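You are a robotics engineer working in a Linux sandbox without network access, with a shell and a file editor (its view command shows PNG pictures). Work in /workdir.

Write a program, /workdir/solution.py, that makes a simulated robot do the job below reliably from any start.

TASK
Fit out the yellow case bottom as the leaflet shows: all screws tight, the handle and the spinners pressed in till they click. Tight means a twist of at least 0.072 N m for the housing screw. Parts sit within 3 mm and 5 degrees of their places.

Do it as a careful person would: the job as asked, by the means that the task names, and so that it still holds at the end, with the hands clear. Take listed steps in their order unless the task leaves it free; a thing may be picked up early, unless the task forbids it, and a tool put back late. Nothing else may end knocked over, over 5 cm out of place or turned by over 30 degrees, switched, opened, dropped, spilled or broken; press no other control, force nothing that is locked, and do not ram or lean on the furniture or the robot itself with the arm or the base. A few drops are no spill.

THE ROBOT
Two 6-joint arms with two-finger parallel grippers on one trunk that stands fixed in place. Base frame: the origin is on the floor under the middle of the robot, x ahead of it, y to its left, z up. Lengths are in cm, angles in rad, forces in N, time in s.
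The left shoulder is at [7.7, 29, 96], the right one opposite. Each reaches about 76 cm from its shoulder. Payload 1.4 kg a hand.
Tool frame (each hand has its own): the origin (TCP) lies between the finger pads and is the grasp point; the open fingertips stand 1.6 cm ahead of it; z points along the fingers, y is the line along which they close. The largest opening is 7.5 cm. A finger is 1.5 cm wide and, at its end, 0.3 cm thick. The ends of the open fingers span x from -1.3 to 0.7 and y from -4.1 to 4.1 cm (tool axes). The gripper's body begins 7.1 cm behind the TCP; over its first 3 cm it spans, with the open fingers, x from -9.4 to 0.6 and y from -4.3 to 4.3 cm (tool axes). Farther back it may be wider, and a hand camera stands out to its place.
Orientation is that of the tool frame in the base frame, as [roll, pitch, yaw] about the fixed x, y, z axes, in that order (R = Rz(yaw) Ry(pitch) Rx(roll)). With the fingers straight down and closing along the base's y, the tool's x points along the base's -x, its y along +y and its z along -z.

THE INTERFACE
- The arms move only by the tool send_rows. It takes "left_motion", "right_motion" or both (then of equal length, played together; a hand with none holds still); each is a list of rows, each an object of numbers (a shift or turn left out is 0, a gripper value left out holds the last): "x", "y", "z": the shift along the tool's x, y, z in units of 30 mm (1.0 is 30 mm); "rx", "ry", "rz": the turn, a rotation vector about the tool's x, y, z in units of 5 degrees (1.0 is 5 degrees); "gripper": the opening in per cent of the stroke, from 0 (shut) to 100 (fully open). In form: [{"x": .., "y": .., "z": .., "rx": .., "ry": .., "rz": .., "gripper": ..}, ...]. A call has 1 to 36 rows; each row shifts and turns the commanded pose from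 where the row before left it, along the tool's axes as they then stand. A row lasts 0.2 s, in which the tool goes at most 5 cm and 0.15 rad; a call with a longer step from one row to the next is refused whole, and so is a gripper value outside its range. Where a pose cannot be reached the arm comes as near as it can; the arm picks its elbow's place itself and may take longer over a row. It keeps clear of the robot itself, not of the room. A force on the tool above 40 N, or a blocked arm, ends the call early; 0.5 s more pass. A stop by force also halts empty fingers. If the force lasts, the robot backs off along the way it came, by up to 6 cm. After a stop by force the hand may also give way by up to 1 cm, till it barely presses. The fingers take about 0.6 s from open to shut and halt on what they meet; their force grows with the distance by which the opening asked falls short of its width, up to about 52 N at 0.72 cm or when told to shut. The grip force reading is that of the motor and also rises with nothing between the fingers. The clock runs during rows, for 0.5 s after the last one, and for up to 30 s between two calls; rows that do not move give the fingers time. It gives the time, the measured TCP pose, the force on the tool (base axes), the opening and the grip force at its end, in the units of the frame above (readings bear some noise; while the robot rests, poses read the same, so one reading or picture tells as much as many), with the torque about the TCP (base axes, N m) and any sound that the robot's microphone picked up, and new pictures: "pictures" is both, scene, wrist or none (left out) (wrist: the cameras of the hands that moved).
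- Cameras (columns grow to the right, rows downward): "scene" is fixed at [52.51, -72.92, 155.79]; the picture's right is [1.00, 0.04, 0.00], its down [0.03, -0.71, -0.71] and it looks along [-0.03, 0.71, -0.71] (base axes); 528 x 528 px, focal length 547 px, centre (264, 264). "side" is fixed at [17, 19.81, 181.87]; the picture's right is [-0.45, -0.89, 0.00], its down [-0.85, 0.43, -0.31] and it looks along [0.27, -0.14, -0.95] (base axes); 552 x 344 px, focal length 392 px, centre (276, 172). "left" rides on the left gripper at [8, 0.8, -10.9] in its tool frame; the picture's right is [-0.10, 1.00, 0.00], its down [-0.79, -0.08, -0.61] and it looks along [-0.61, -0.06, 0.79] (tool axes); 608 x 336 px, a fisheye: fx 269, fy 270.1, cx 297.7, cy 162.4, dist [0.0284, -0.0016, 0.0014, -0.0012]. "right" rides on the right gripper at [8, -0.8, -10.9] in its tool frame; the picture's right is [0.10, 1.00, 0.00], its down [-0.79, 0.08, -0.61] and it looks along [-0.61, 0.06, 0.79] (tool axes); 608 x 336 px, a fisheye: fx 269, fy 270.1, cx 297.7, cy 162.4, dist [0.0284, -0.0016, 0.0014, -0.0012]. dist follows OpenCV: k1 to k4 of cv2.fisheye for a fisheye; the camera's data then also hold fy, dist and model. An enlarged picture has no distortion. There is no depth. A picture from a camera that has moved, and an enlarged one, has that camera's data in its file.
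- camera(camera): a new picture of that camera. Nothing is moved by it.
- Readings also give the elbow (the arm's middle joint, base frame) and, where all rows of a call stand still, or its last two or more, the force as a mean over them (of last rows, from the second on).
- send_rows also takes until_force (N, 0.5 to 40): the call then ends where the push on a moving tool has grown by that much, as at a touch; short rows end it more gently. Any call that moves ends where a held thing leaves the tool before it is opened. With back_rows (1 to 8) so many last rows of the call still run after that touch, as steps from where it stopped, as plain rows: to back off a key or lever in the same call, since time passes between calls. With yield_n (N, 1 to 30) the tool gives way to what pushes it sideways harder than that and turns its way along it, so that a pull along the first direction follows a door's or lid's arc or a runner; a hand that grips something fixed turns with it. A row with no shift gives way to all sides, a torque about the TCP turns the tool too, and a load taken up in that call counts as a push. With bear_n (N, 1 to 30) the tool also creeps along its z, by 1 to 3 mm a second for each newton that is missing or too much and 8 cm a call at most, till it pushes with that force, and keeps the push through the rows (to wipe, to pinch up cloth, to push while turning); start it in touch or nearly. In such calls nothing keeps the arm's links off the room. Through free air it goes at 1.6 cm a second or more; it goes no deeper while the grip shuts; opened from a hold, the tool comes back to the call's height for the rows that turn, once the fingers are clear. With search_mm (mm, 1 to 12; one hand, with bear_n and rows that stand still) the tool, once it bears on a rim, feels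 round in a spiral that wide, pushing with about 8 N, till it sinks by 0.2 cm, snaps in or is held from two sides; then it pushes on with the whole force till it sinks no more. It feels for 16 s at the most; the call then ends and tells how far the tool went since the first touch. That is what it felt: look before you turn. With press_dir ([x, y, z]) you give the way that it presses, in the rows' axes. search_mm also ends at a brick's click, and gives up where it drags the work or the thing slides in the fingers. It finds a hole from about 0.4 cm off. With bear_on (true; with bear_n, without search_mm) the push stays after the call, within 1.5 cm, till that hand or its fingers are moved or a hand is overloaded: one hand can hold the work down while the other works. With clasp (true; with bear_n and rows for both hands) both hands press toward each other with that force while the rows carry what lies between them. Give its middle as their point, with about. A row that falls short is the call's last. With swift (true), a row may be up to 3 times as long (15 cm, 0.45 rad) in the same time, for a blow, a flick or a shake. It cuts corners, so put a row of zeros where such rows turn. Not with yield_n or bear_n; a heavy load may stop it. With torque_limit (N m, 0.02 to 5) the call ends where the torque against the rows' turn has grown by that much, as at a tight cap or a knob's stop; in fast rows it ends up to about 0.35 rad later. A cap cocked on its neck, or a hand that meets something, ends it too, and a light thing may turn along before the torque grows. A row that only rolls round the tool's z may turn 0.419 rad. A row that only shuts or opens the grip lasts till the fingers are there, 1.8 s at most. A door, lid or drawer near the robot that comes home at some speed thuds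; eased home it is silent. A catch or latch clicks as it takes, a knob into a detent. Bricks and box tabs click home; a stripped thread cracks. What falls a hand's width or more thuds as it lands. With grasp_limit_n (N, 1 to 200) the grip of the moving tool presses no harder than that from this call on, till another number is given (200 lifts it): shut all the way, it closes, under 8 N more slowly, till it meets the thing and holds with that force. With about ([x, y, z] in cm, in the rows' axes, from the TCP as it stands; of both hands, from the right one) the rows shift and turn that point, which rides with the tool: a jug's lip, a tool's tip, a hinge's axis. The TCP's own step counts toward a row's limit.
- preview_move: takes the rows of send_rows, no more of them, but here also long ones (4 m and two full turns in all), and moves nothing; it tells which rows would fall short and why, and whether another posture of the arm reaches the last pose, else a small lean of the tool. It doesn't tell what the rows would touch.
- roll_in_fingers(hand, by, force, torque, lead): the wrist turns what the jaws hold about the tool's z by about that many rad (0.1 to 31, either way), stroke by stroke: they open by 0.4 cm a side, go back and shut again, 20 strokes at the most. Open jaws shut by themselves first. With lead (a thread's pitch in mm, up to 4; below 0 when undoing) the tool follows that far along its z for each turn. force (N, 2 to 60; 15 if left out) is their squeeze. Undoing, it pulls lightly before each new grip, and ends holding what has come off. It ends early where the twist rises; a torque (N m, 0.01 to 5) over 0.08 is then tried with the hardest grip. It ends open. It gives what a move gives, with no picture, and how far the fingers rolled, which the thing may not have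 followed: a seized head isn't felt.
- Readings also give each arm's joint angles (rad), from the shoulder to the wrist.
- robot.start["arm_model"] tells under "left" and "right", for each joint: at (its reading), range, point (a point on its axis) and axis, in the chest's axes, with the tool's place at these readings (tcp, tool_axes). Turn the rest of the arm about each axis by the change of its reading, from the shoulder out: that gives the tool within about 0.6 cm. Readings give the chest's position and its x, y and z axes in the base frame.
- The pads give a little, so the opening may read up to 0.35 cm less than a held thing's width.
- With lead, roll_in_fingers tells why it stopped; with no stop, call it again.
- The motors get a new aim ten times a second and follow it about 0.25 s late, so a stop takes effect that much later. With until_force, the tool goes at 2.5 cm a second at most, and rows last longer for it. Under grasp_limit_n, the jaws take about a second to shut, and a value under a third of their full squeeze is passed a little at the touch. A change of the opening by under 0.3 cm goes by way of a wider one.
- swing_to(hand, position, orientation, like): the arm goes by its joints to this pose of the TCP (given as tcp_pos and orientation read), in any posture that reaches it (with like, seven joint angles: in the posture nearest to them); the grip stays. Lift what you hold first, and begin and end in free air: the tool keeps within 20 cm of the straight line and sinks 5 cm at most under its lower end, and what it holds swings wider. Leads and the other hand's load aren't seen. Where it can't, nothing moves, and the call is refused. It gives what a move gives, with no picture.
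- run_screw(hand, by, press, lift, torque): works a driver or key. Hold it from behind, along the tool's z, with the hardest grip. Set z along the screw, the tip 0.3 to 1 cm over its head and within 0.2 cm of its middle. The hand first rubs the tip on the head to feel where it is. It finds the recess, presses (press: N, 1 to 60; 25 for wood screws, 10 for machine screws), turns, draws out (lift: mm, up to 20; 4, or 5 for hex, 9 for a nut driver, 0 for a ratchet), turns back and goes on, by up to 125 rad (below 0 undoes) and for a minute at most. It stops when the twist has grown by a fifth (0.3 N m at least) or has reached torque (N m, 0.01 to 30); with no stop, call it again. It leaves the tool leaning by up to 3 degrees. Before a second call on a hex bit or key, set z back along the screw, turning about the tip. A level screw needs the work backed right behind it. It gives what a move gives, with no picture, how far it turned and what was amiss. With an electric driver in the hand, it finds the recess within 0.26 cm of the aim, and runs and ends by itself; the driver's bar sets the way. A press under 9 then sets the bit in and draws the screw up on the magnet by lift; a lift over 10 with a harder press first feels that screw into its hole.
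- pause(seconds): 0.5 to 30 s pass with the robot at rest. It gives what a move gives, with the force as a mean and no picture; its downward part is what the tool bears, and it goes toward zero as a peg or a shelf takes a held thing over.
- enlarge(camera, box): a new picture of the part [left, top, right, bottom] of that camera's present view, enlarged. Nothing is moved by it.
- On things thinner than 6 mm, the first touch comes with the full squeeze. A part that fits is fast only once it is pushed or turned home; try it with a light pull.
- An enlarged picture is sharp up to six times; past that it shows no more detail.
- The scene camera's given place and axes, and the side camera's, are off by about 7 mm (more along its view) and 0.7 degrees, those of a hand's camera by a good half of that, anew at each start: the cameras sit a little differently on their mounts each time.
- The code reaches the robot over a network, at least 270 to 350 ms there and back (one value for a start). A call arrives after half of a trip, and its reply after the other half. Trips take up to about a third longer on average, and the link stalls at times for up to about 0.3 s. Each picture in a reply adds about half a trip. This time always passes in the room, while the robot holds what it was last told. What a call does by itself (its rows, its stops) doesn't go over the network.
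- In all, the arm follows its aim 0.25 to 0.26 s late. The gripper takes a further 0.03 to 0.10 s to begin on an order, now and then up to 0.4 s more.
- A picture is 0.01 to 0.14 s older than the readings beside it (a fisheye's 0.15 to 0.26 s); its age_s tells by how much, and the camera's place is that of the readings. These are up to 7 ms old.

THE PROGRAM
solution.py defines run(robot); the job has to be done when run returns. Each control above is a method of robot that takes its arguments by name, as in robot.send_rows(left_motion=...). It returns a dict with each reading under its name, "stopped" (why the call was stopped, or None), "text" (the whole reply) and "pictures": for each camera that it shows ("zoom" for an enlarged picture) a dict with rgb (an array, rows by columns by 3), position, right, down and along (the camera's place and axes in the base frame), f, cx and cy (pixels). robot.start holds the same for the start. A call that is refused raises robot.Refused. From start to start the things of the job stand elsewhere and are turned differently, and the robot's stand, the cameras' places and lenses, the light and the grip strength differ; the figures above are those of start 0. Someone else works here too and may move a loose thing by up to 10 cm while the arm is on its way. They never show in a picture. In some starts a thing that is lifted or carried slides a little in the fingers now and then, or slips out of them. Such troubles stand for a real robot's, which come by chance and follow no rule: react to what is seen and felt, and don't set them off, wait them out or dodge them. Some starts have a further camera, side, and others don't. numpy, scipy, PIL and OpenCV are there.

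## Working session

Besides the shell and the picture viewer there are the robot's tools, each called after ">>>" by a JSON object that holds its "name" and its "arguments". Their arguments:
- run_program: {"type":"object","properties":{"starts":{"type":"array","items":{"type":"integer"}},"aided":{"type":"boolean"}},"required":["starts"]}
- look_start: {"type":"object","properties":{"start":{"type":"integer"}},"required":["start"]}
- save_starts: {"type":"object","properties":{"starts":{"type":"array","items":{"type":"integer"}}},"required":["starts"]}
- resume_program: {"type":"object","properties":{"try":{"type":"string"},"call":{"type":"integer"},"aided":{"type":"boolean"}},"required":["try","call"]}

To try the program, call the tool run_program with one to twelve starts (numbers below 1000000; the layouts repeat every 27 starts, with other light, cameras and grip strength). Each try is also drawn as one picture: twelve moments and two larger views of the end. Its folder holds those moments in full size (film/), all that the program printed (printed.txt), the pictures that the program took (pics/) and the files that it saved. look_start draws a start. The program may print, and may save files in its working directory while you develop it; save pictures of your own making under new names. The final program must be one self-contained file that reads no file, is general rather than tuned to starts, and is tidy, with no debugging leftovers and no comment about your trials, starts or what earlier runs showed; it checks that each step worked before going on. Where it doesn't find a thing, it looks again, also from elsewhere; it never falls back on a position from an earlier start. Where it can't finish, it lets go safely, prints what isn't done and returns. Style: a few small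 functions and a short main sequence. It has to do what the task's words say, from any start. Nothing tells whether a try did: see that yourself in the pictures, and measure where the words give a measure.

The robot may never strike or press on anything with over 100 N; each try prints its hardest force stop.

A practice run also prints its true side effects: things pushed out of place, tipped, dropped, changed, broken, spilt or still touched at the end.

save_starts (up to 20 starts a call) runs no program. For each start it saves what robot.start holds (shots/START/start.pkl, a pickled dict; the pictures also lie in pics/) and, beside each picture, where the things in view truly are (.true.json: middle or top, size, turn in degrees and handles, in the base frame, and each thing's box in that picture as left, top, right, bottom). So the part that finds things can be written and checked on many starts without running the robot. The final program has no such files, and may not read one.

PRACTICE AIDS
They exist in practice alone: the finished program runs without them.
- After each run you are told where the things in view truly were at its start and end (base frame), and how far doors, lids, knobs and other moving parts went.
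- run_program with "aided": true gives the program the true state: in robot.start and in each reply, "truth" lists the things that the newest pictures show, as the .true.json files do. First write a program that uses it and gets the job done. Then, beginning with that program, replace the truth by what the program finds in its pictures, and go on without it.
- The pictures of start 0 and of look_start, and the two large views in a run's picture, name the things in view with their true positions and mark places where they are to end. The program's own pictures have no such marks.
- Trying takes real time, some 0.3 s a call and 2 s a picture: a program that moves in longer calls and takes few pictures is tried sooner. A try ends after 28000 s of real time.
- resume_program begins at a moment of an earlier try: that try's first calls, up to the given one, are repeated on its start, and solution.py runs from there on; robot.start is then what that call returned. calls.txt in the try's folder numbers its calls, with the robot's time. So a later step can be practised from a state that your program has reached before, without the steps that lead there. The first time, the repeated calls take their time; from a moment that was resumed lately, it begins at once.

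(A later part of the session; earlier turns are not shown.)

View /workdir/pics/m.png

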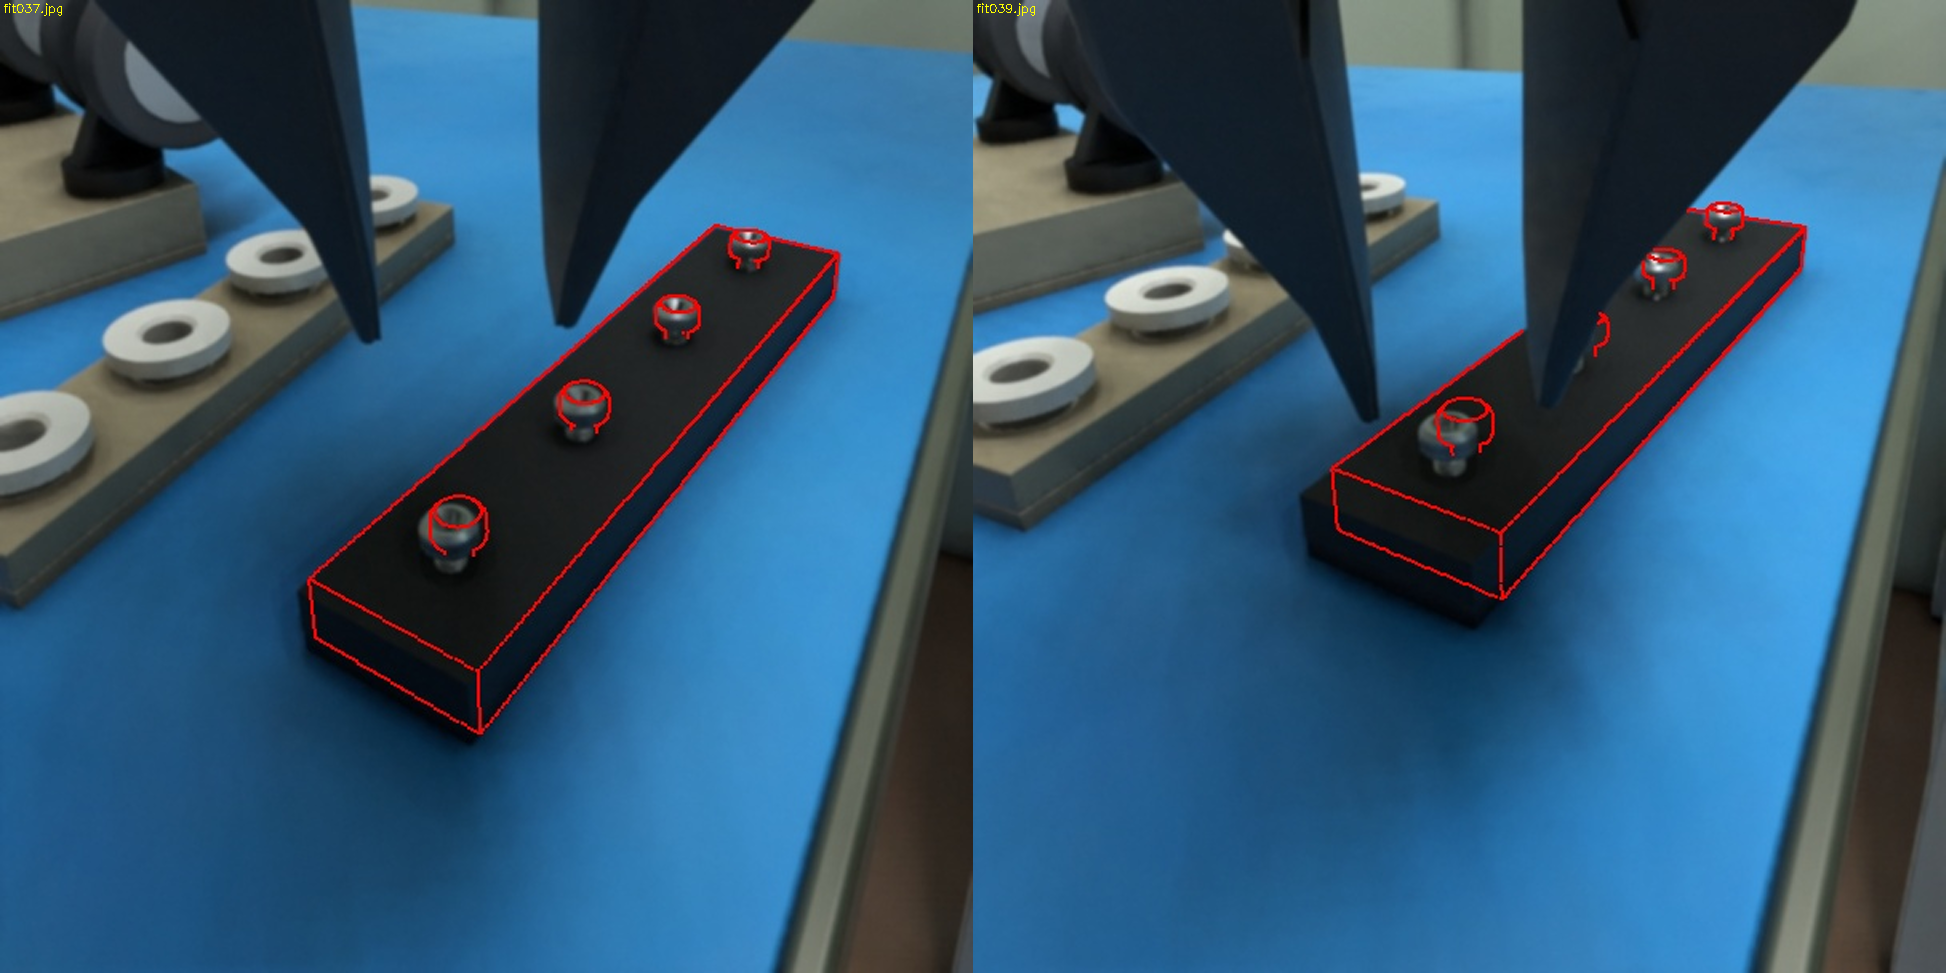

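```bash
cd /workdir; ls; wc -l src/*.py xh.py
```

```text
__pycache__
ba1.py
cal0.pkl
dev.py
e1.py
e10.py
e2.py
e3.py
e4.py
e5.py
e6.py
e7.py
e8.py
e9.py
fake.py
geo.py
kin.py
lib0.py
mk.sh
models0.py
mont.py
pics
plot.py
runs
shots
solution.py
src
start0
t1.py
t10.py
t11.py
t12.py
t13.py
t14.py
t15.py
t16.py
t17.py
t18.py
t19.py
t2.py
t20.py
t21.py
t22.py
t3.py
t4.py
t5.py
t6.py
t7.py
t8.py
t9.py
tools_leaf.py
xdraw.py
xh.py
   73 src/a_head.py
  133 src/b_shapes.py
  241 src/c_vision.py
  182 src/d_arm.py
  233 src/e_bench.py
   96 src/f_plan.py
   78 src/g_act.py
   55 xh.py
 1091 total
```

```bash
cd /workdir; cat src/a_head.py src/b_shapes.py
```

```text
import cv2
import numpy as np
from scipy.optimize import least_squares
from scipy.spatial import ConvexHull
from scipy.spatial.transform import Rotation

DEG = np.pi / 180
UP = np.array([0.0, 0.0, 1.0])


# ---------------------------------------------------------------- poses (4 x 4 matrices, cm)

def pose(shift=(0, 0, 0), turn=(0, 0, 0)):
    T = np.eye(4)
    T[:3, :3] = Rotation.from_rotvec(turn).as_matrix()
    T[:3, 3] = shift
    return T


def frame(axes, origin):
    return pose(origin, Rotation.from_matrix(axes).as_rotvec())


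def hand(position, heading, tilt):
    """Tool pose with the fingers down, leaning forward by tilt in the direction of heading."""
    return pose(position, heading * UP) @ pose(turn=(0, np.pi - tilt, 0))


def flat(x=0.0, y=0.0, z=0.0, yaw=0.0):
    return pose((x, y, z), yaw * UP)


def inv(T):
    return np.linalg.inv(T)


def apply(T, points):
    return np.asarray(points, float) @ T[:3, :3].T + T[:3, 3]


def yaw_of(T):
    return np.arctan2(T[1, 0], T[0, 0])


def wrap(angle):
    return (angle + np.pi) % (2 * np.pi) - np.pi


def unit(v):
    return v / (np.linalg.norm(v, axis=-1, keepdims=True) + 1e-12)


def gap(A, B):
    """Shift and turn, in base axes, that take pose A to pose B."""
    return np.r_[B[:3, 3] - A[:3, 3], Rotation.from_matrix(B[:3, :3] @ A[:3, :3].T).as_rotvec()]


def nudged(T, step):
    """Pose T shifted and turned about its own origin, in base axes."""
    out = pose(turn=step[3:]) @ T
    out[:3, 3] = T[:3, 3] + step[:3]
    return out




def raised(T, height):
    return flat(z=height) @ T


def between(A, B, count):
    """So many poses on the straight way from A to B, the last being B."""
    return np.array([nudged(A, gap(A, B) * (k + 1) / count) for k in range(count)])
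# ---------------------------------------------------------------- shapes of the things

DARK, YELLOW, BLUE, LIGHT, WOOD, HUB, STEEL, BLACK = range(8)


class Shape:
    """A union of convex solids, each given as (corner points, tone), with points along its edges."""

    def __init__(self, solids, spacing=0.3):
        self.solids, self.spacing, self.hulls, rows = solids, spacing, [], []
        self.boxes = np.array([(points.min(axis=0), points.max(axis=0)) for points, _ in solids])
        self.low, self.high = self.boxes[:, 0].min(axis=0), self.boxes[:, 1].max(axis=0)
        for points, tone in solids:
            hull = ConvexHull(points)
            middle = (hull.min_bound + hull.max_bound) / 2
            self.hulls.append((np.unique(hull.equations.round(6), axis=0), tone, middle,
                               np.linalg.norm(hull.points - middle, axis=1).max()))
            for i, k in np.argwhere(hull.neighbors > np.arange(len(hull.neighbors))[:, None]):
                n1, n2 = hull.equations[[i, hull.neighbors[i, k]], :3]
                a, b = hull.points[np.delete(hull.simplices[i], k)]
                length = np.linalg.norm(b - a)
                if n1 @ n2 < 0.9999 and length > 0.03:
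                    count = int(np.ceil(length / spacing))
                    rows += [np.r_[a + (b - a) * (j + 0.5) / count, (b - a) / length, n1, n2] for j in range(count)]
        self.points, self.tangents, self.normals1, self.normals2 = np.split(np.array(rows), 4, axis=1)

    def cast(self, eye, rays):
        """Distance, tone and face normal of the first hit of each ray, all in the shape's axes."""
        depth, tones, faces = np.full(len(rays), np.inf), np.full(len(rays), BLUE), np.zeros((len(rays), 3))
        for planes, tone, middle, radius in self.hulls:
            near = np.flatnonzero((middle - eye) @ (middle - eye) - (rays @ (middle - eye)) ** 2 < radius ** 2)
            slope = rays[near] @ planes[:, :3].T + 1e-12
            reach = -(planes[:, :3] @ eye + planes[:, 3]) / slope
            entry = np.where(slope < 0, reach, -np.inf)
            first = entry.max(axis=1)
            hit = (first > 0) & (first < np.where(slope > 0, reach, np.inf).min(axis=1)) & (first < depth[near])
            depth[near[hit]], tones[near[hit]] = first[hit], tone
            faces[near[hit]] = planes[entry[hit].argmax(axis=1), :3]
        return depth, tones, faces


def box(xs, ys, zs):
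    return np.array([(x, y, z) for x in xs for y in ys for z in zs], float)


def lathe(profile, x=0.0, y=0.0, sides=20):
    """Points of a body turned about the vertical through (x, y); the profile lists (radius, z)."""
    angles = np.arange(sides) * 2 * np.pi / sides
    return np.array([(x + r * np.cos(a), y + r * np.sin(a), z) for r, z in profile for a in angles])


def disc(radius, z, x=0.0, y=0.0, sides=20):
    return lathe([(radius, z - 0.02), (radius, z + 0.004)], x, y, sides)


def rounded(xs, ys, zs, radius):
    """Points of a box with rounded edges."""
    core = box(*[(low + radius, high - radius) for low, high in (xs, ys, zs)])
    return (core[:, None] + radius * unit(box(*[(-1, 0, 1)] * 3))).reshape(-1, 3)


def moved(solids, T):
    return [(apply(T, points), tone) for points, tone in solids]


def joined(shapes):
    """One shape out of several, each given with its pose."""
    return Shape([solid for shape, T in shapes for solid in moved(shape.solids, T)], min(shape.spacing for shape, _ in shapes))


DECK, POCKET_FLOOR, FLANGE, BLOCK, HOLE_X, BORE_X = 4.0, 4.8, 0.47, 2.2, -2.4, 1.45
POCKETS = [flat(end * 11.8, side * 6.2, POCKET_FLOOR, np.pi * (end < 0)) for end in (1, -1) for side in (1, -1)]


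def case_solids():
    arc = np.linspace(0, np.pi / 2, 6)
    profile = [(2.0, 0.0)] + [(1.3 + 0.7 * np.cos(a), DECK - 0.7 + 0.7 * np.sin(a)) for a in arc]
    corner = np.array([(15 + r * np.cos(a), 8.5 + r * np.sin(a), z) for r, z in profile for a in arc])
    solids = [(np.concatenate([corner * signs for signs in box((-1, 1), (-1, 1), (1,))]), YELLOW),
              (box((-15, 15), (-10.505, 10.505), (0, 1.1)), DARK), (box((-17.005, 17.005), (-8.5, 8.5), (0, 1.1)), DARK)]
    solids += [(lathe([(0.4, DECK), (0.4, 4.8), (0.3, 4.9)], x, 0, 12), DARK) for x in (-5, 5)]
    wall = [(0.45, 0), (0.45, 0.4), (0.2, 0.4), (0.06, 0.2), (0.06, 0)]
    pocket = [(box((-4.15, 4.15), (-3.25, 3.25), (DECK - POCKET_FLOOR, 0)), YELLOW), (disc(0.27, 0, HOLE_X, 0, 12), DARK)]
    for k in (-1, 1):
        pocket.append((np.array([(k * (3.7 + out), y, z) for out, z in wall for y in (-3.25, 3.25)]), YELLOW))
        pocket.append((np.array([(x, k * (2.8 + out), z) for out, z in wall for x in (-4.15, 4.15)]), YELLOW))
    return solids + [solid for T in POCKETS for solid in moved(pocket, T)]


def spinner_solids():
    def turned(profile):
        return lathe(profile, sides=28)[:, [0, 2, 1]] + (1.6, 0, 3.6)
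    solids = [(lathe([(1.4, 0), (1.4, 0.7)]), DARK), (lathe([(0.45, 0), (0.45, -1.8)], sides=12), STEEL),
              (np.vstack([turned([(1, -0.55), (1, 0.55)]), box((-0.8, 0.8), (-0.55, 0.55), (0.7,))]), DARK)]
    for k in (-1, 1):
        solids += [(turned([(2.3, k * 2.15), (2.44, k * 2.09), (2.5, k * 1.95), (2.5, k * 0.85), (2.44, k * 0.71), (2.3, k * 0.65)]), DARK),
                   (turned([(1.7, k * 2.13), (1.7, k * 2.154)]), HUB), (turned([(0.5, k * 2.13), (0.5, k * 2.158)]), DARK)]
    return solids


def finger_solids():
    """The finger on the tool's +y side, its inner face at y = 0."""
    def section(z, inner, front, back, inset=0.0):
        return [(x, y, z) for x, outer in ((0.6 - inset, front), (-0.93 - 0.7 * (1.6 - z) + inset, back)) for y in (inner, outer)]
    knee = section(-0.98, 0, 0.67, 0.6)
    return [(np.array(section(1.6, 0, 0.24, 0.24, 0.12) + section(1.48, 0, 0.27, 0.27) + knee), DARK),
            (np.array(knee + section(-5.3, 0.27, 2.38, 1.9)), DARK)]


CASE, SPINNER = Shape(case_solids()), Shape(spinner_solids())
HOUSING = Shape([(box((-3.7, -0.8), (-2.8, 2.8), (0, FLANGE)), DARK), (box((-0.8, 3.7), (-2.8, 2.8), (0, BLOCK)), DARK),
                 (disc(0.84, BLOCK, BORE_X), BLACK), (disc(0.66, FLANGE, HOLE_X, 0, 16), LIGHT),
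                 (disc(0.3, FLANGE + 0.004, HOLE_X, 0, 12), DARK)], 0.2)
HANDLE = Shape([(rounded((-6.2, 6.2), (-1.2, 1.2), (2.3, 3.3), 0.37), DARK)]
               + [(box(xs, (-1.2, 1.2), (0, 2.4)), DARK) for xs in ((-6.2, -3.8), (3.8, 6.2))])
SCREW = Shape([(lathe([(0.45, 0), (0.45, 0.35), (0.37, 0.45)], sides=16), STEEL),
               (lathe([(0.23, 0), (0.23, -1.15)], sides=12), STEEL)], 0.06)
BUSH = Shape([(lathe([(1.3, 0), (1.3, 0.4)], sides=24), LIGHT), (lathe([(0.8, 0), (0.8, -1.2)]), LIGHT), (disc(0.56, 0.4), STEEL)], 0.15)
SCREW_RACK = Shape([(box((-7.8, 7.8), (-1.6, 1.6), (0, 1.2)), DARK)])
BUSH_RACK = Shape([(box((-7.8, 7.8), (-1.6, 1.6), (0, 1.2)), WOOD)])
SPINNER_RACK = Shape([(box((-6.2, 6.2), (-6.2, 6.2), (0, 2.2)), WOOD)])
DRIVER = Shape([(lathe(profile, sides=12)[:, [2, 0, 1]] + 1.55 * UP, tone) for profile, tone in (
    ([(0.8, -10.2), (1.45, -9.4), (1.6, -7.3)], YELLOW), ([(1.6, -7.3), (1.55, -3.5), (1.15, -1)], DARK),
    ([(1.15, -1), (1.3, 0.4), (0.9, 1.3)], YELLOW), ([(0.27, 1.3), (0.27, 10.2)], STEEL))])
SCREW_SLOTS, BUSH_SLOTS = ([flat(x, 0, z) for x in (-6, -2, 2, 6)] for z in (1.55, 1.6))
SPINNER_SLOTS = [pose((x, y, 2.25), (0, 2 * DEG, 0)) for x in (-4.5, 4.5) for y in (-4.5, 4.5)]
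FINGERS = [Shape([(points * (1, k, 1), tone) for points, tone in finger_solids()], 0.15) for k in (-1, 1)]
PALM = Shape([(box((-9.4, 0.6), (-6.4, 6.4), (-12, -5.3)), DARK)], 20)


def gripper(T, width):
    """The shapes of a gripper at tool pose T, with their poses."""
    return [(finger, T @ flat(y=k * (width / 2 + 0.04))) for k, finger in zip((-1, 1), FINGERS)] + [(PALM, T)]
```

```bash
cd /workdir; cat src/c_vision.py
```

```text
# ---------------------------------------------------------------- seeing

class View:
    """A picture with the pose of its camera, and the other things that may hide what is looked for."""

    def __init__(self, picture, camera, others=()):
        self.camera, self.eye, self.others = camera, camera[:3, 3], list(others)
        self.focal = np.array([picture["f"], picture.get("fy", picture["f"])])
        self.dist = picture.get("dist")
        self.centre = np.array([picture["cx"], picture["cy"]]) - 0.5
        self.rgb = cv2.GaussianBlur(picture["rgb"].astype(np.float32), (0, 0), 0.7)
        self.size = np.array(self.rgb.shape[1::-1])
        self.tones = tone_maps(self.rgb)

    def project(self, points):
        v = (points - self.eye) @ self.camera[:3, :3]
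        if self.dist is None:
            return self.centre + self.focal * v[..., :2] / np.maximum(v[..., 2:], 1e-3)
        side = np.linalg.norm(v[..., :2], axis=-1, keepdims=True) + 1e-9
        angle = np.arctan2(side, v[..., 2:])
        bend = np.polyval([*self.dist[::-1], 1], np.minimum(angle, 1.3) ** 2)
        return self.centre + self.focal * v[..., :2] / side * angle * bend

    def rays(self, pixels):
        v = (pixels - self.centre) / self.focal
        if self.dist is None:
            return unit(np.c_[v, np.ones(len(v))]) @ self.camera[:3, :3].T
        angle = radius = np.linalg.norm(v, axis=1) + 1e-9
        for _ in range(4):
            angle = radius / np.polyval([*self.dist[::-1], 1], angle ** 2)
        return np.c_[v * (np.sin(angle) / radius)[:, None], np.cos(angle)] @ self.camera[:3, :3].T

    def inside(self, pixels):
        ok = np.all((pixels > 3) & (pixels < self.size - 4), axis=-1)
        return ok if self.dist is None else ok & (np.linalg.norm(pixels - self.centre, axis=-1) < 0.47 * self.size[0])

    def cast(self, things, pixels):
        """Distance, tone, face normal and number of the thing that each pixel should show."""
        rays, count = self.rays(pixels), len(pixels)
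        depth, tones, faces, which = np.full(count, np.inf), np.full(count, BLUE), np.zeros((count, 3)), np.full(count, -1)
        for i, (shape, T) in enumerate(things):
            d, tone, face = shape.cast(apply(inv(T), self.eye), rays @ T[:3, :3])
            hit = d < depth
            depth[hit], tones[hit], faces[hit], which[hit] = d[hit], tone[hit], face[hit] @ T[:3, :3].T, i
        return depth, tones, faces, which

    def share_shown(self, shape, T):
        """How much of a shape lies in the picture and in front of the other things."""
        points = apply(T, shape.points[::max(1, len(shape.points) // 150)])
        pixels = self.project(points)
        return np.mean(self.inside(pixels) & (self.cast(self.others, pixels)[0] > np.linalg.norm(points - self.eye, axis=1) - 0.3))


def camera_pose(picture):
    return frame(np.transpose([picture["right"], picture["down"], picture["along"]]), picture["position"])


def sample(image, pixels):
    rows = np.asarray(pixels, np.float32).reshape(-1, pixels.shape[-2], 2)
    values = cv2.remap(image, rows, None, cv2.INTER_LINEAR, borderMode=cv2.BORDER_REPLICATE)
    return values.reshape(pixels.shape[:-1] + image.shape[2:])


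LOOKS = np.array([(1, 0, 0, 0), (0, 1, 0, 0), (0, 0, 1, 0), (0, 0, 0, 1), (0.2, 0.2, 0, 0.6), (0.3, 0, 0.1, 0.6),
                  (0.5, 0, 0, 0.5), (1, 0, 0, 0)])
LEVELS = np.array([1, 3, 3, 4, 3, 3, np.nan, 0])


def tone_maps(rgb):
    """How well each pixel agrees, from 0 to 1, with DARK, YELLOW, BLUE and LIGHT."""
    def ramp(value, low, high):
        return np.clip((value - low) / (high - low), 0, 1)
    value = rgb.max(axis=2)
    bright = value / max(np.percentile(value[::4, ::4], 85), 90)
    warm = (rgb[..., 0] - rgb[..., 2]) / (rgb.sum(axis=2) + 40)
    dark = ramp(bright + 0.8 * np.maximum(warm, -0.5 * warm), 0.6, 0.42)
    yellow, blue = ramp(warm, 0.08, 0.2) * (1 - dark), ramp(-warm, 0.12, 0.22) * (1 - dark)
    return np.dstack([dark, yellow, blue, 1 - dark - yellow - blue]).astype(np.float32)


class Outline:
    """The edge points of a shape that a view should show, and the tones on their two sides."""

    def __init__(self, view, shape, T, limit=900):
        points = apply(T, shape.points)
        toward = view.eye - points
        face1, face2 = (np.sum(n @ T[:3, :3].T * toward, axis=1) > 0 for n in (shape.normals1, shape.normals2))
        sharp = np.sum(shape.normals1 * shape.normals2, axis=1) < 0.75
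        pixels = view.project(points)
        keep = np.flatnonzero(((face1 != face2) | (face1 & sharp)) & view.inside(pixels))
        points, pixels, distance = points[keep], pixels[keep], np.linalg.norm(toward[keep], axis=1)
        across = unit(view.project(points + 0.01 * shape.tangents[keep] @ T[:3, :3].T) - pixels)[:, ::-1] * (1, -1)
        things = [(shape, T)] + view.others
        found = view.cast(things, np.concatenate([pixels - across, pixels + across]))
        depth, tones, faces, which = (np.array(np.split(a, 2)) for a in found)
        slack = 0.05 + 5 * distance / view.focal[0]
        seen = (depth.max(axis=0) > distance - slack) & (depth.min(axis=0) > distance - 0.4 - 2 * slack)
        seen &= np.any((which == 0) & (depth < distance + slack), axis=0)
        seen &= (tones[0] != tones[1]) | (np.sum(faces[0] * faces[1], axis=1) < 0.8) | (np.ptp(np.minimum(depth, 999), axis=0) > 3 * slack)
        index = np.flatnonzero(seen)
        index = index[np.linspace(0, len(index) - 1, min(limit, len(index))).astype(int)]
        self.view, self.points, self.across, self.tones = view, shape.points[keep][index], across[index], tones[:, index]

    def motion(self, T):
        """Pixels of the points at pose T, and their rates of change with the six parts of a nudge."""
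        pixels = self.view.project(apply(T, self.points))
        moved = [self.view.project(apply(nudged(T, 1e-4 * step), self.points)) for step in np.eye(6)]
        return pixels, (np.array(moved) - pixels) * 1e4

    def agreement(self, pixels, width):
        """How well the tones on both sides of the points agree with the picture, for many sets of pixels."""
        marked = np.flatnonzero(self.tones[0] != self.tones[1])
        pixels, across = pixels[..., marked, :], self.across[marked]
        signs = (LOOKS[self.tones[1, marked]] - LOOKS[self.tones[0, marked]]) / 2
        maps = cv2.GaussianBlur(self.view.tones, (0, 0), width / 2)
        step = sample(maps, pixels + width * across) - sample(maps, pixels - width * across)
        return np.sum(step * signs, axis=(-1, -2)) / max(len(marked), 1)

    def offsets(self, pixels, reach):
        """For each point, how far off the best edge of the picture lies and how clear that edge is."""
        steps = np.arange(-reach - 1.5, reach + 1.6, 0.5)
        along = self.across[:, None, ::-1] * (1, -1)
        line = pixels[:, None] + steps[:, None] * self.across[:, None]
        profile = sum(sample(self.view.rgb, line + k * along) for k in (-1, 0, 1)) / 3
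        slope = profile[:, 4:] - profile[:, :-4]
        size = np.linalg.norm(slope, axis=2)
        lighter = np.nan_to_num(LEVELS[self.tones[1]] - LEVELS[self.tones[0]]) * (self.tones.min(axis=0) != BLUE)
        warmer = (1.0 * (self.tones[1] == YELLOW) - (self.tones[0] == YELLOW))
        wrong = np.where((warmer != 0)[:, None], warmer[:, None] * (slope[..., 0] - slope[..., 2]), lighter[:, None] * slope.sum(axis=2)) < 0
        contrast = size / (np.linalg.norm(profile[:, 2:-2], axis=2) + 30)
        typical = np.where(self.tones[0] != self.tones[1], 0.35, 0.08)[:, None]
        peak = (size[:, 1:-1] >= size[:, :-2]) & (size[:, 1:-1] > size[:, 2:]) & ~wrong[:, 1:-1]
        clear = peak * (contrast ** 2 / (contrast ** 2 + typical ** 2))[:, 1:-1]
        best = np.argmax(clear * np.exp(-0.7 * (steps[3:-3] / reach) ** 2), axis=1)
        rows = np.arange(len(best))
        before, at, after = (size[rows, best + k] for k in range(3))
        shift = np.clip(0.25 * (after - before) / np.maximum(2 * at - before - after, 1e-6), -0.25, 0.25)
        return steps[3:-3][best] + shift, clear[rows, best]


def rough_fit(outline, T, spread):
    """Search the poses within the given spread of T for the one whose tones agree best with the picture."""
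    pixels, rates = outline.motion(T)
    draws = np.random.default_rng(0).standard_normal((600, 6))
    best, root = np.zeros(6), np.eye(6)
    rates = (spread.T @ rates.reshape(6, -1))
    for _ in range(7):
        trials = best + draws @ root.T
        moves = (trials @ rates).reshape(len(trials), -1, 2)
        width = np.clip(0.35 * np.median(moves.std(axis=0)), 1.5, 10)
        score = outline.agreement(pixels + moves, width) - 0.003 * np.sum(trials ** 2, axis=1)
        elite = trials[np.argsort(-score)[:25]]
        best, root = elite.mean(axis=0), np.linalg.cholesky(1.3 * np.cov(elite.T) + 0.1 * root @ root.T)
    return nudged(T, spread @ best)


def fine_fit(outlines, T, prior, spread, reaches):
    """Pull the outlines onto the pictures' edges. Gives the pose, the share of points that match, and the covariance."""
    stiff = np.linalg.inv(spread @ spread.T)
    for reach in reaches:
        rows, offsets, clears = [], [], []
        for outline in outlines:
            pixels, rates = outline.motion(T)
            offset, clear = outline.offsets(pixels, reach)
            rows.append(np.sum(rates * outline.across, axis=2).T)
            offsets.append(offset)
            clears.append(clear)
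        A, b, clear, step = np.concatenate(rows), np.concatenate(offsets), np.concatenate(clears), np.zeros(6)
        for scale in (1.0, 0.6, 0.4, 0.3):
            weight = 0.5 * clear / (1 + ((b - A @ step) / (scale * reach)) ** 2) ** 2
            H = stiff + A.T @ (weight[:, None] * A)
            step = np.linalg.solve(H, stiff @ gap(T, prior) + A.T @ (weight * b))
        T = nudged(T, step)
    return T, np.mean((clear > 0.3) & (np.abs(b - A @ step) < 1.2)), np.linalg.inv(H)


def fit(views, shape, prior, spread, start=None, rough=True):
    """Pose of a shape near the prior pose; spread maps six unit deviations to a nudge."""
    T = prior if start is None else start
    for stage in ("rough", (5, 4, 3), (2.5, 2, 2, 2))[not rough:]:
        outlines = [o for o in (Outline(v, shape, T, 300 if stage == "rough" else 900) for v in views) if len(o.points) > 12]
        if not outlines:
            return prior, 0.0, spread @ spread.T
        if stage == "rough":
            T = rough_fit(outlines[0], T, spread)
        else:
            T, match, covariance = fine_fit(outlines, T, prior, spread, stage)
    return T, match, covariance




def best_fit(views, shape, prior, spread, enough=0.7, tries=5):
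    """Like fit, but from further first guesses for as long as the outline matches poorly."""
    best, draws = fit(views, shape, prior, spread), np.random.default_rng(1)
    for k in range(tries):
        if best[1] < enough:
            start = prior if k == 0 else nudged(best[0] if k % 2 else prior, spread @ draws.standard_normal(6) * 0.6)
            best = max(best, fit(views, shape, prior, spread, start, rough=k > 0), key=lambda found: found[1])
    return best


def loose(shift, turn, rise=None, lean=None):
    """Spread of a pose: level shift, turn about the vertical, and, if they differ, height and lean."""
    rise, lean = shift if rise is None else rise, turn if lean is None else lean
    return np.diag([shift, shift, rise, lean * DEG, lean * DEG, turn * DEG])


def seen_from(eye, T, shift, turn):
    """Spread of a pose that comes from the camera itself being off."""
    spread = loose(shift, turn)
    spread[:3, 3:] = turn * DEG * np.cross(np.eye(3), T[:3, 3] - eye).T
    return spread


def scan(view, shape, rest, middle, radius, count):
    """Likely poses of a shape that lies like the pose rest, but anywhere round middle and at any heading."""
    corners = apply(rest, box(*zip(shape.low, shape.high)))
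    low, high = corners.min(axis=0), corners.max(axis=0)
    margin = 0.5 + 0.06 * (high - low).max()
    grid = box(*[np.linspace(low[k] - margin, high[k] + margin, 13) for k in (0, 1)], (high[2] + 1,))
    eye = rest[:3, 3] + 1000 * UP
    depth, tones, _ = shape.cast(apply(inv(rest), eye), unit(grid - eye) @ rest[:3, :3])
    on = np.isfinite(depth)
    points = np.c_[grid[:, :2], np.where(on, eye[2] - depth, low[2])] - rest[:3, 3]
    weights = np.where(on[:, None], LOOKS[tones] / on.sum(), (1 - LOOKS[tones[on]].mean(axis=0)) / (~on).sum())
    step = margin / 1.5
    spots = box(*[np.arange(c - radius, c + radius, step) for c in middle[:2]], (rest[2, 3],))
    pixels = view.project(spots + (high[2] - rest[2, 3]) / 2 * UP)
    keep = view.inside(pixels) & (sample(view.tones, pixels[None])[0, :, BLUE] < 0.6) & (view.cast(view.others, pixels)[3] < 0)
    spots, yaws, maps = spots[keep], np.arange(0, 360, 12) * DEG, cv2.GaussianBlur(view.tones, (0, 0), 1.5)
    if not len(spots):
        return []
    scores = np.array([np.sum(sample(maps, view.project(spots[:, None] + apply(flat(yaw=yaw), points))) * weights, axis=(1, 2))
                       for yaw in yaws])
    found = []
    while len(found) < count and scores.max() > 1.2:
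        k, i = np.unravel_index(scores.argmax(), scores.shape)
        found.append(nudged(rest, np.r_[spots[i] - rest[:3, 3], yaws[k] * UP]))
        scores[np.ix_(np.abs(wrap(yaws - yaws[k])) < 0.7, np.linalg.norm(spots - spots[i], axis=1) < 3 * margin)] = 0
    return found
```

```bash
cd /workdir; cat src/d_arm.py
```

```text
# ---------------------------------------------------------------- the arms

class Trouble(Exception):
    """A step didn't work out."""


EASY_POSTURE = np.array([0.0, 0.7, 1.2, 0.7, 1.57, 0.0])
STIFFNESS = np.array([8000, 8000, 8000, 1000, 1000, 1000])  # N cm per rad
FRICTION = np.array([0.007, 0.024, 0.012, 0.009, 0.008, 0.007])  # rad by which a joint trails its aim
SHAKE = np.array([0.007, 0.03, -0.025, -0.012, 0.009, 0.008])
PLAY = np.array([0.12, 0.04, 0.04, 0.04, 0.12, 0.12]) * DEG  # slack that the readings don't show
WIDE = 7.5


class Chain:
    """The joints of one arm, from the robot's own model of it."""

    def __init__(self, start, side):
        model = start["arm_model"][side]
        chest = frame(np.transpose(start["chest axes"]), start["chest position"])
        self.moving = np.flatnonzero(np.ptp(model["range"], axis=1) > 0)
        self.rest, self.limits = np.array(model["at"])[self.moving], np.array(model["range"])[self.moving].T
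        self.axes = unit(np.array(model["axis"])[self.moving] @ chest[:3, :3].T)
        self.points = apply(chest, model["point"])[self.moving]
        self.tool = chest @ frame(np.transpose(model["tool_axes"]), model["tcp"])

    def forward(self, q):
        """Tool poses, Jacobians and joint places for rows of joint angles."""
        T, axes, points = np.tile(np.eye(4), (len(q), 1, 1)), [], []
        for axis, point, angle in zip(self.axes, self.points, (q - self.rest).T):
            axes.append(T[:, :3, :3] @ axis)
            points.append(T[:, :3, :3] @ point + T[:, :3, 3])
            T[:, :3, :3] = T[:, :3, :3] @ Rotation.from_rotvec(np.outer(angle, axis)).as_matrix()
            T[:, :3, 3] = points[-1] - T[:, :3, :3] @ point
        T, axes, points = T @ self.tool, np.stack(axes, axis=1), np.stack(points, axis=1)
        return T, np.concatenate([np.cross(axes, T[:, None, :3, 3] - points), axes], axis=2).transpose(0, 2, 1), points

    def pose(self, q):
        return self.forward(q[None])[0][0]

    def jacobian(self, q):
        return self.forward(q[None])[1][0]

    def inverse(self, targets, seed=EASY_POSTURE, rounds=40):
        """Joint angles for many tool poses, and how far each falls short (cm)."""
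        targets, weight = np.reshape(targets, (-1, 4, 4)), np.array([1, 1, 1, 20, 20, 20])
        q, short = np.tile(seed, (len(targets), 1)), np.ones(len(targets))
        for _ in range(rounds):
            busy = np.flatnonzero(short > 1e-4)
            if len(busy):
                T, J, _ = self.forward(q[busy])
                turn = Rotation.from_matrix(targets[busy, :3, :3] @ T[:, :3, :3].transpose(0, 2, 1)).as_rotvec()
                miss, Jt = np.c_[targets[busy, :3, 3] - T[:, :3, 3], turn] * weight, J.transpose(0, 2, 1) * weight
                step = np.linalg.solve(Jt @ Jt.transpose(0, 2, 1) + 0.3 * np.eye(6), Jt @ miss[..., None])[..., 0]
                q[busy] = np.clip(q[busy] + step / np.maximum(np.abs(step).max(axis=1, keepdims=True) / 0.4, 1), *self.limits)
                short[busy] = np.linalg.norm(miss, axis=1)
        return q, short


def shaken(aims, levels):
    """Aims with a to-and-fro of every joint added, which frees the joints from their friction."""
    return aims + np.outer(levels * (-1.0) ** np.arange(len(levels))[::-1], SHAKE)


class Arm:
    """An arm with its gripper and camera. Poses are true ones: those read, corrected by the measured offsets."""

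    def __init__(self, robot, side):
        self.robot, self.side, self.chain = robot, side, Chain(robot.start, side)
        self.offsets, self.sag, self.mount = np.zeros(6), np.zeros(6), np.eye(4)
        self.held, self.grip, self.parked = None, np.eye(4), False
        self.read(robot.start)
        self.aim = self.q
        self.lens = inv(self.pose) @ camera_pose(robot.start["pictures"][side])
        self.fisheye = View(robot.start["pictures"][side], np.eye(4))

    def read(self, reply):
        def value(name):
            return np.array(reply[f"{self.side}_{name}"])
        T = frame(Rotation.from_euler("xyz", value("orientation")).as_matrix(), value("tcp_pos"))
        self.q = self.chain.inverse(T, value("joint angles")[self.chain.moving])[0][0]
        self.width, self.force, self.reply = float(value("width")), value("contact_force"), reply

    @property
    def pose(self):
        return self.chain.pose(self.q + self.offsets)

    def aims(self, poses, forces=(0, 0, 0), at=None):
        """Aims for the joints that bring the tool to the poses, there to push with the forces at a point."""
        q = self.chain.inverse(poses, self.q)[0]
        T, J, _ = self.chain.forward(q)
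        forces = np.atleast_2d(forces) + np.zeros((len(q), 3))
        torques = np.cross(0 * T[:, :3, 3] if at is None else at - T[:, :3, 3], forces)
        return q - self.offsets + self.sag + (np.c_[forces, torques][:, None] @ J)[:, 0] / STIFFNESS

    def swing(self, T):
        q = self.chain.inverse(T)[0][0] - self.offsets
        goal, like = self.chain.pose(q), np.zeros(7)
        like[self.chain.moving] = q
        angles = Rotation.from_matrix(goal[:3, :3]).as_euler("xyz")
        self.read(self.robot.swing_to(hand=self.side, position=goal[:3, 3].tolist(), orientation=angles.tolist(), like=like.tolist()))
        self.aim = q
        self.play([q] * 3)

    def play(self, aims, opening=None, pace=1.0, **options):
        """Send the joints through the aims, one row each, or more where a step is too long for the pace."""
        path = [self.aim]
        for aim in aims:
            move = self.chain.jacobian((path[-1] + aim) / 2) @ (aim - path[-1])
            size = max(np.linalg.norm(move[:3]) / 4, np.linalg.norm(move[3:]) / 0.13, np.abs(aim - path[-1]).max() / 0.2)
            path += list(np.linspace(path[-1], aim, int(size / pace) + 2)[1:])
        poses, rows = self.chain.forward(np.array(path))[0], []
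        for step in inv(poses[:-1]) @ poses[1:]:
            values = np.r_[step[:3, 3] / 3, Rotation.from_matrix(step[:3, :3]).as_rotvec() / (5 * DEG)]
            rows.append(dict(zip(("x", "y", "z", "rx", "ry", "rz"), values.tolist())))
            if opening is not None:
                rows[-1]["gripper"] = float(np.clip(opening / WIDE, 0, 1) * 100)
        self.aim, self.parked = path[-1], False
        for first in range(0, len(rows), 36):
            self.read(self.robot.send_rows(**{f"{self.side}_motion": rows[first:first + 36]}, **options))
            if self.reply["stopped"]:
                self.aim = self.q
                raise Trouble(self.reply["stopped"])

    def glide(self, T):
        """Go to T, shaking the joints less and less so that they end in the middle of their friction."""
        count = int(np.linalg.norm(gap(self.pose, T)[:3]) / 0.6)
        aims = self.aims(np.array([*between(self.pose, T, count + 1)] + [T] * 10))
        self.play(shaken(aims, np.r_[[1.6] * count, np.linspace(2, 0.5, 10), 0]))
        self.sag = self.sag + 0.35 * np.clip(aims[-1] - self.sag - self.q, -0.015, 0.015)
        log('    glide', gap(T, self.pose) * [1, 1, 1, 57, 57, 57], 'sag', (self.sag * 1000).round(), 'F', self.force)  #L

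    def settle(self, T, within, weights=np.eye(3), tries=4):
        """Come to rest at T in free air, as exactly as the readings tell."""
        for _ in range(tries):
            self.glide(T)
            if np.linalg.norm(weights @ gap(self.pose, T)[:3]) < within:
                return

    def shift(self, T, pace=0.5):
        """Go straight to T, with the joints' friction allowed for."""
        aims = self.aims(between(self.pose, T, 3))
        way = aims[-1] - self.sag - self.q
        self.play([*(aims + FRICTION * np.tanh(way / 0.004)), aims[-1] + FRICTION * np.tanh(way / 0.004), aims[-1]], pace=pace)
        log('    shift', gap(T, self.pose) * [1, 1, 1, 57, 57, 57], 'F', self.force)  #L

    def fall_line(self):
        """The tool's motion per cm of sinking when the shoulder alone turns, and that turn."""
        rates = self.chain.jacobian(self.q)[:3, 1]
        return rates / -rates[2], np.eye(6)[1] / -rates[2]

    def sink(self, depth, at):
        """Lower the tool by the shoulder alone, which keeps it on a known line, to a light touch."""
        start, turn, before = self.aims(self.pose, (0, 0, -0.5), at)[0], self.fall_line()[1], self.pose
        self.play([start + np.sign(turn) * FRICTION + turn * depth * k for k in (0, 0.25, 0.5, 0.75, 1, 1)])
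        log('    sink %.2f' % depth, gap(before, self.pose) * [1, 1, 1, 57, 57, 57], 'F', self.force)  #L

    def bear(self, T, forces, at, level=1.0, **options):
        """Stay at T and push with one force after the other, shaking the joints."""
        aims = self.aims(np.array([T] * len(forces)), forces, at)
        self.play(shaken(aims, level * np.minimum(1, np.arange(len(aims))[::-1] / 3)), **options)
        log('    bear', forces[-1], gap(T, self.pose) * [1, 1, 1, 57, 57, 57], 'F', self.force, 'w', self.width)  #L

    def set_fingers(self, opening, force=200):
        self.play([self.aim] * 2, opening, grasp_limit_n=force)

    def picture(self, point=None, radius=None):
        """The hand camera's whole picture, or one enlarged round a point, and the camera's true pose."""
        if point is None:
            picture = self.robot.camera(camera=self.side)["pictures"][self.side]
        else:
            local = apply(inv(self.pose @ self.mount @ self.lens), point)
            size = self.fisheye.size
            half = np.clip(self.fisheye.focal[0] * np.arctan(radius / np.linalg.norm(local)), 45, size[1] / 2 - 1)
            centre = np.clip(self.fisheye.project(local), half, size - half - 1)
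            corners = np.r_[centre - half, centre + half].astype(int).tolist()
            picture = self.robot.enlarge(camera=self.side, box=corners)["pictures"]["zoom"]
        read, crept = self.chain.pose(self.q), np.array(picture["position"]) - apply(self.chain.pose(self.q), self.lens[:3, 3])
        self.q = self.chain.inverse(nudged(read, np.r_[crept, 0, 0, 0]), self.q)[0][0]
        return picture, self.pose @ self.mount @ inv(self.chain.pose(self.q)) @ camera_pose(picture)
```

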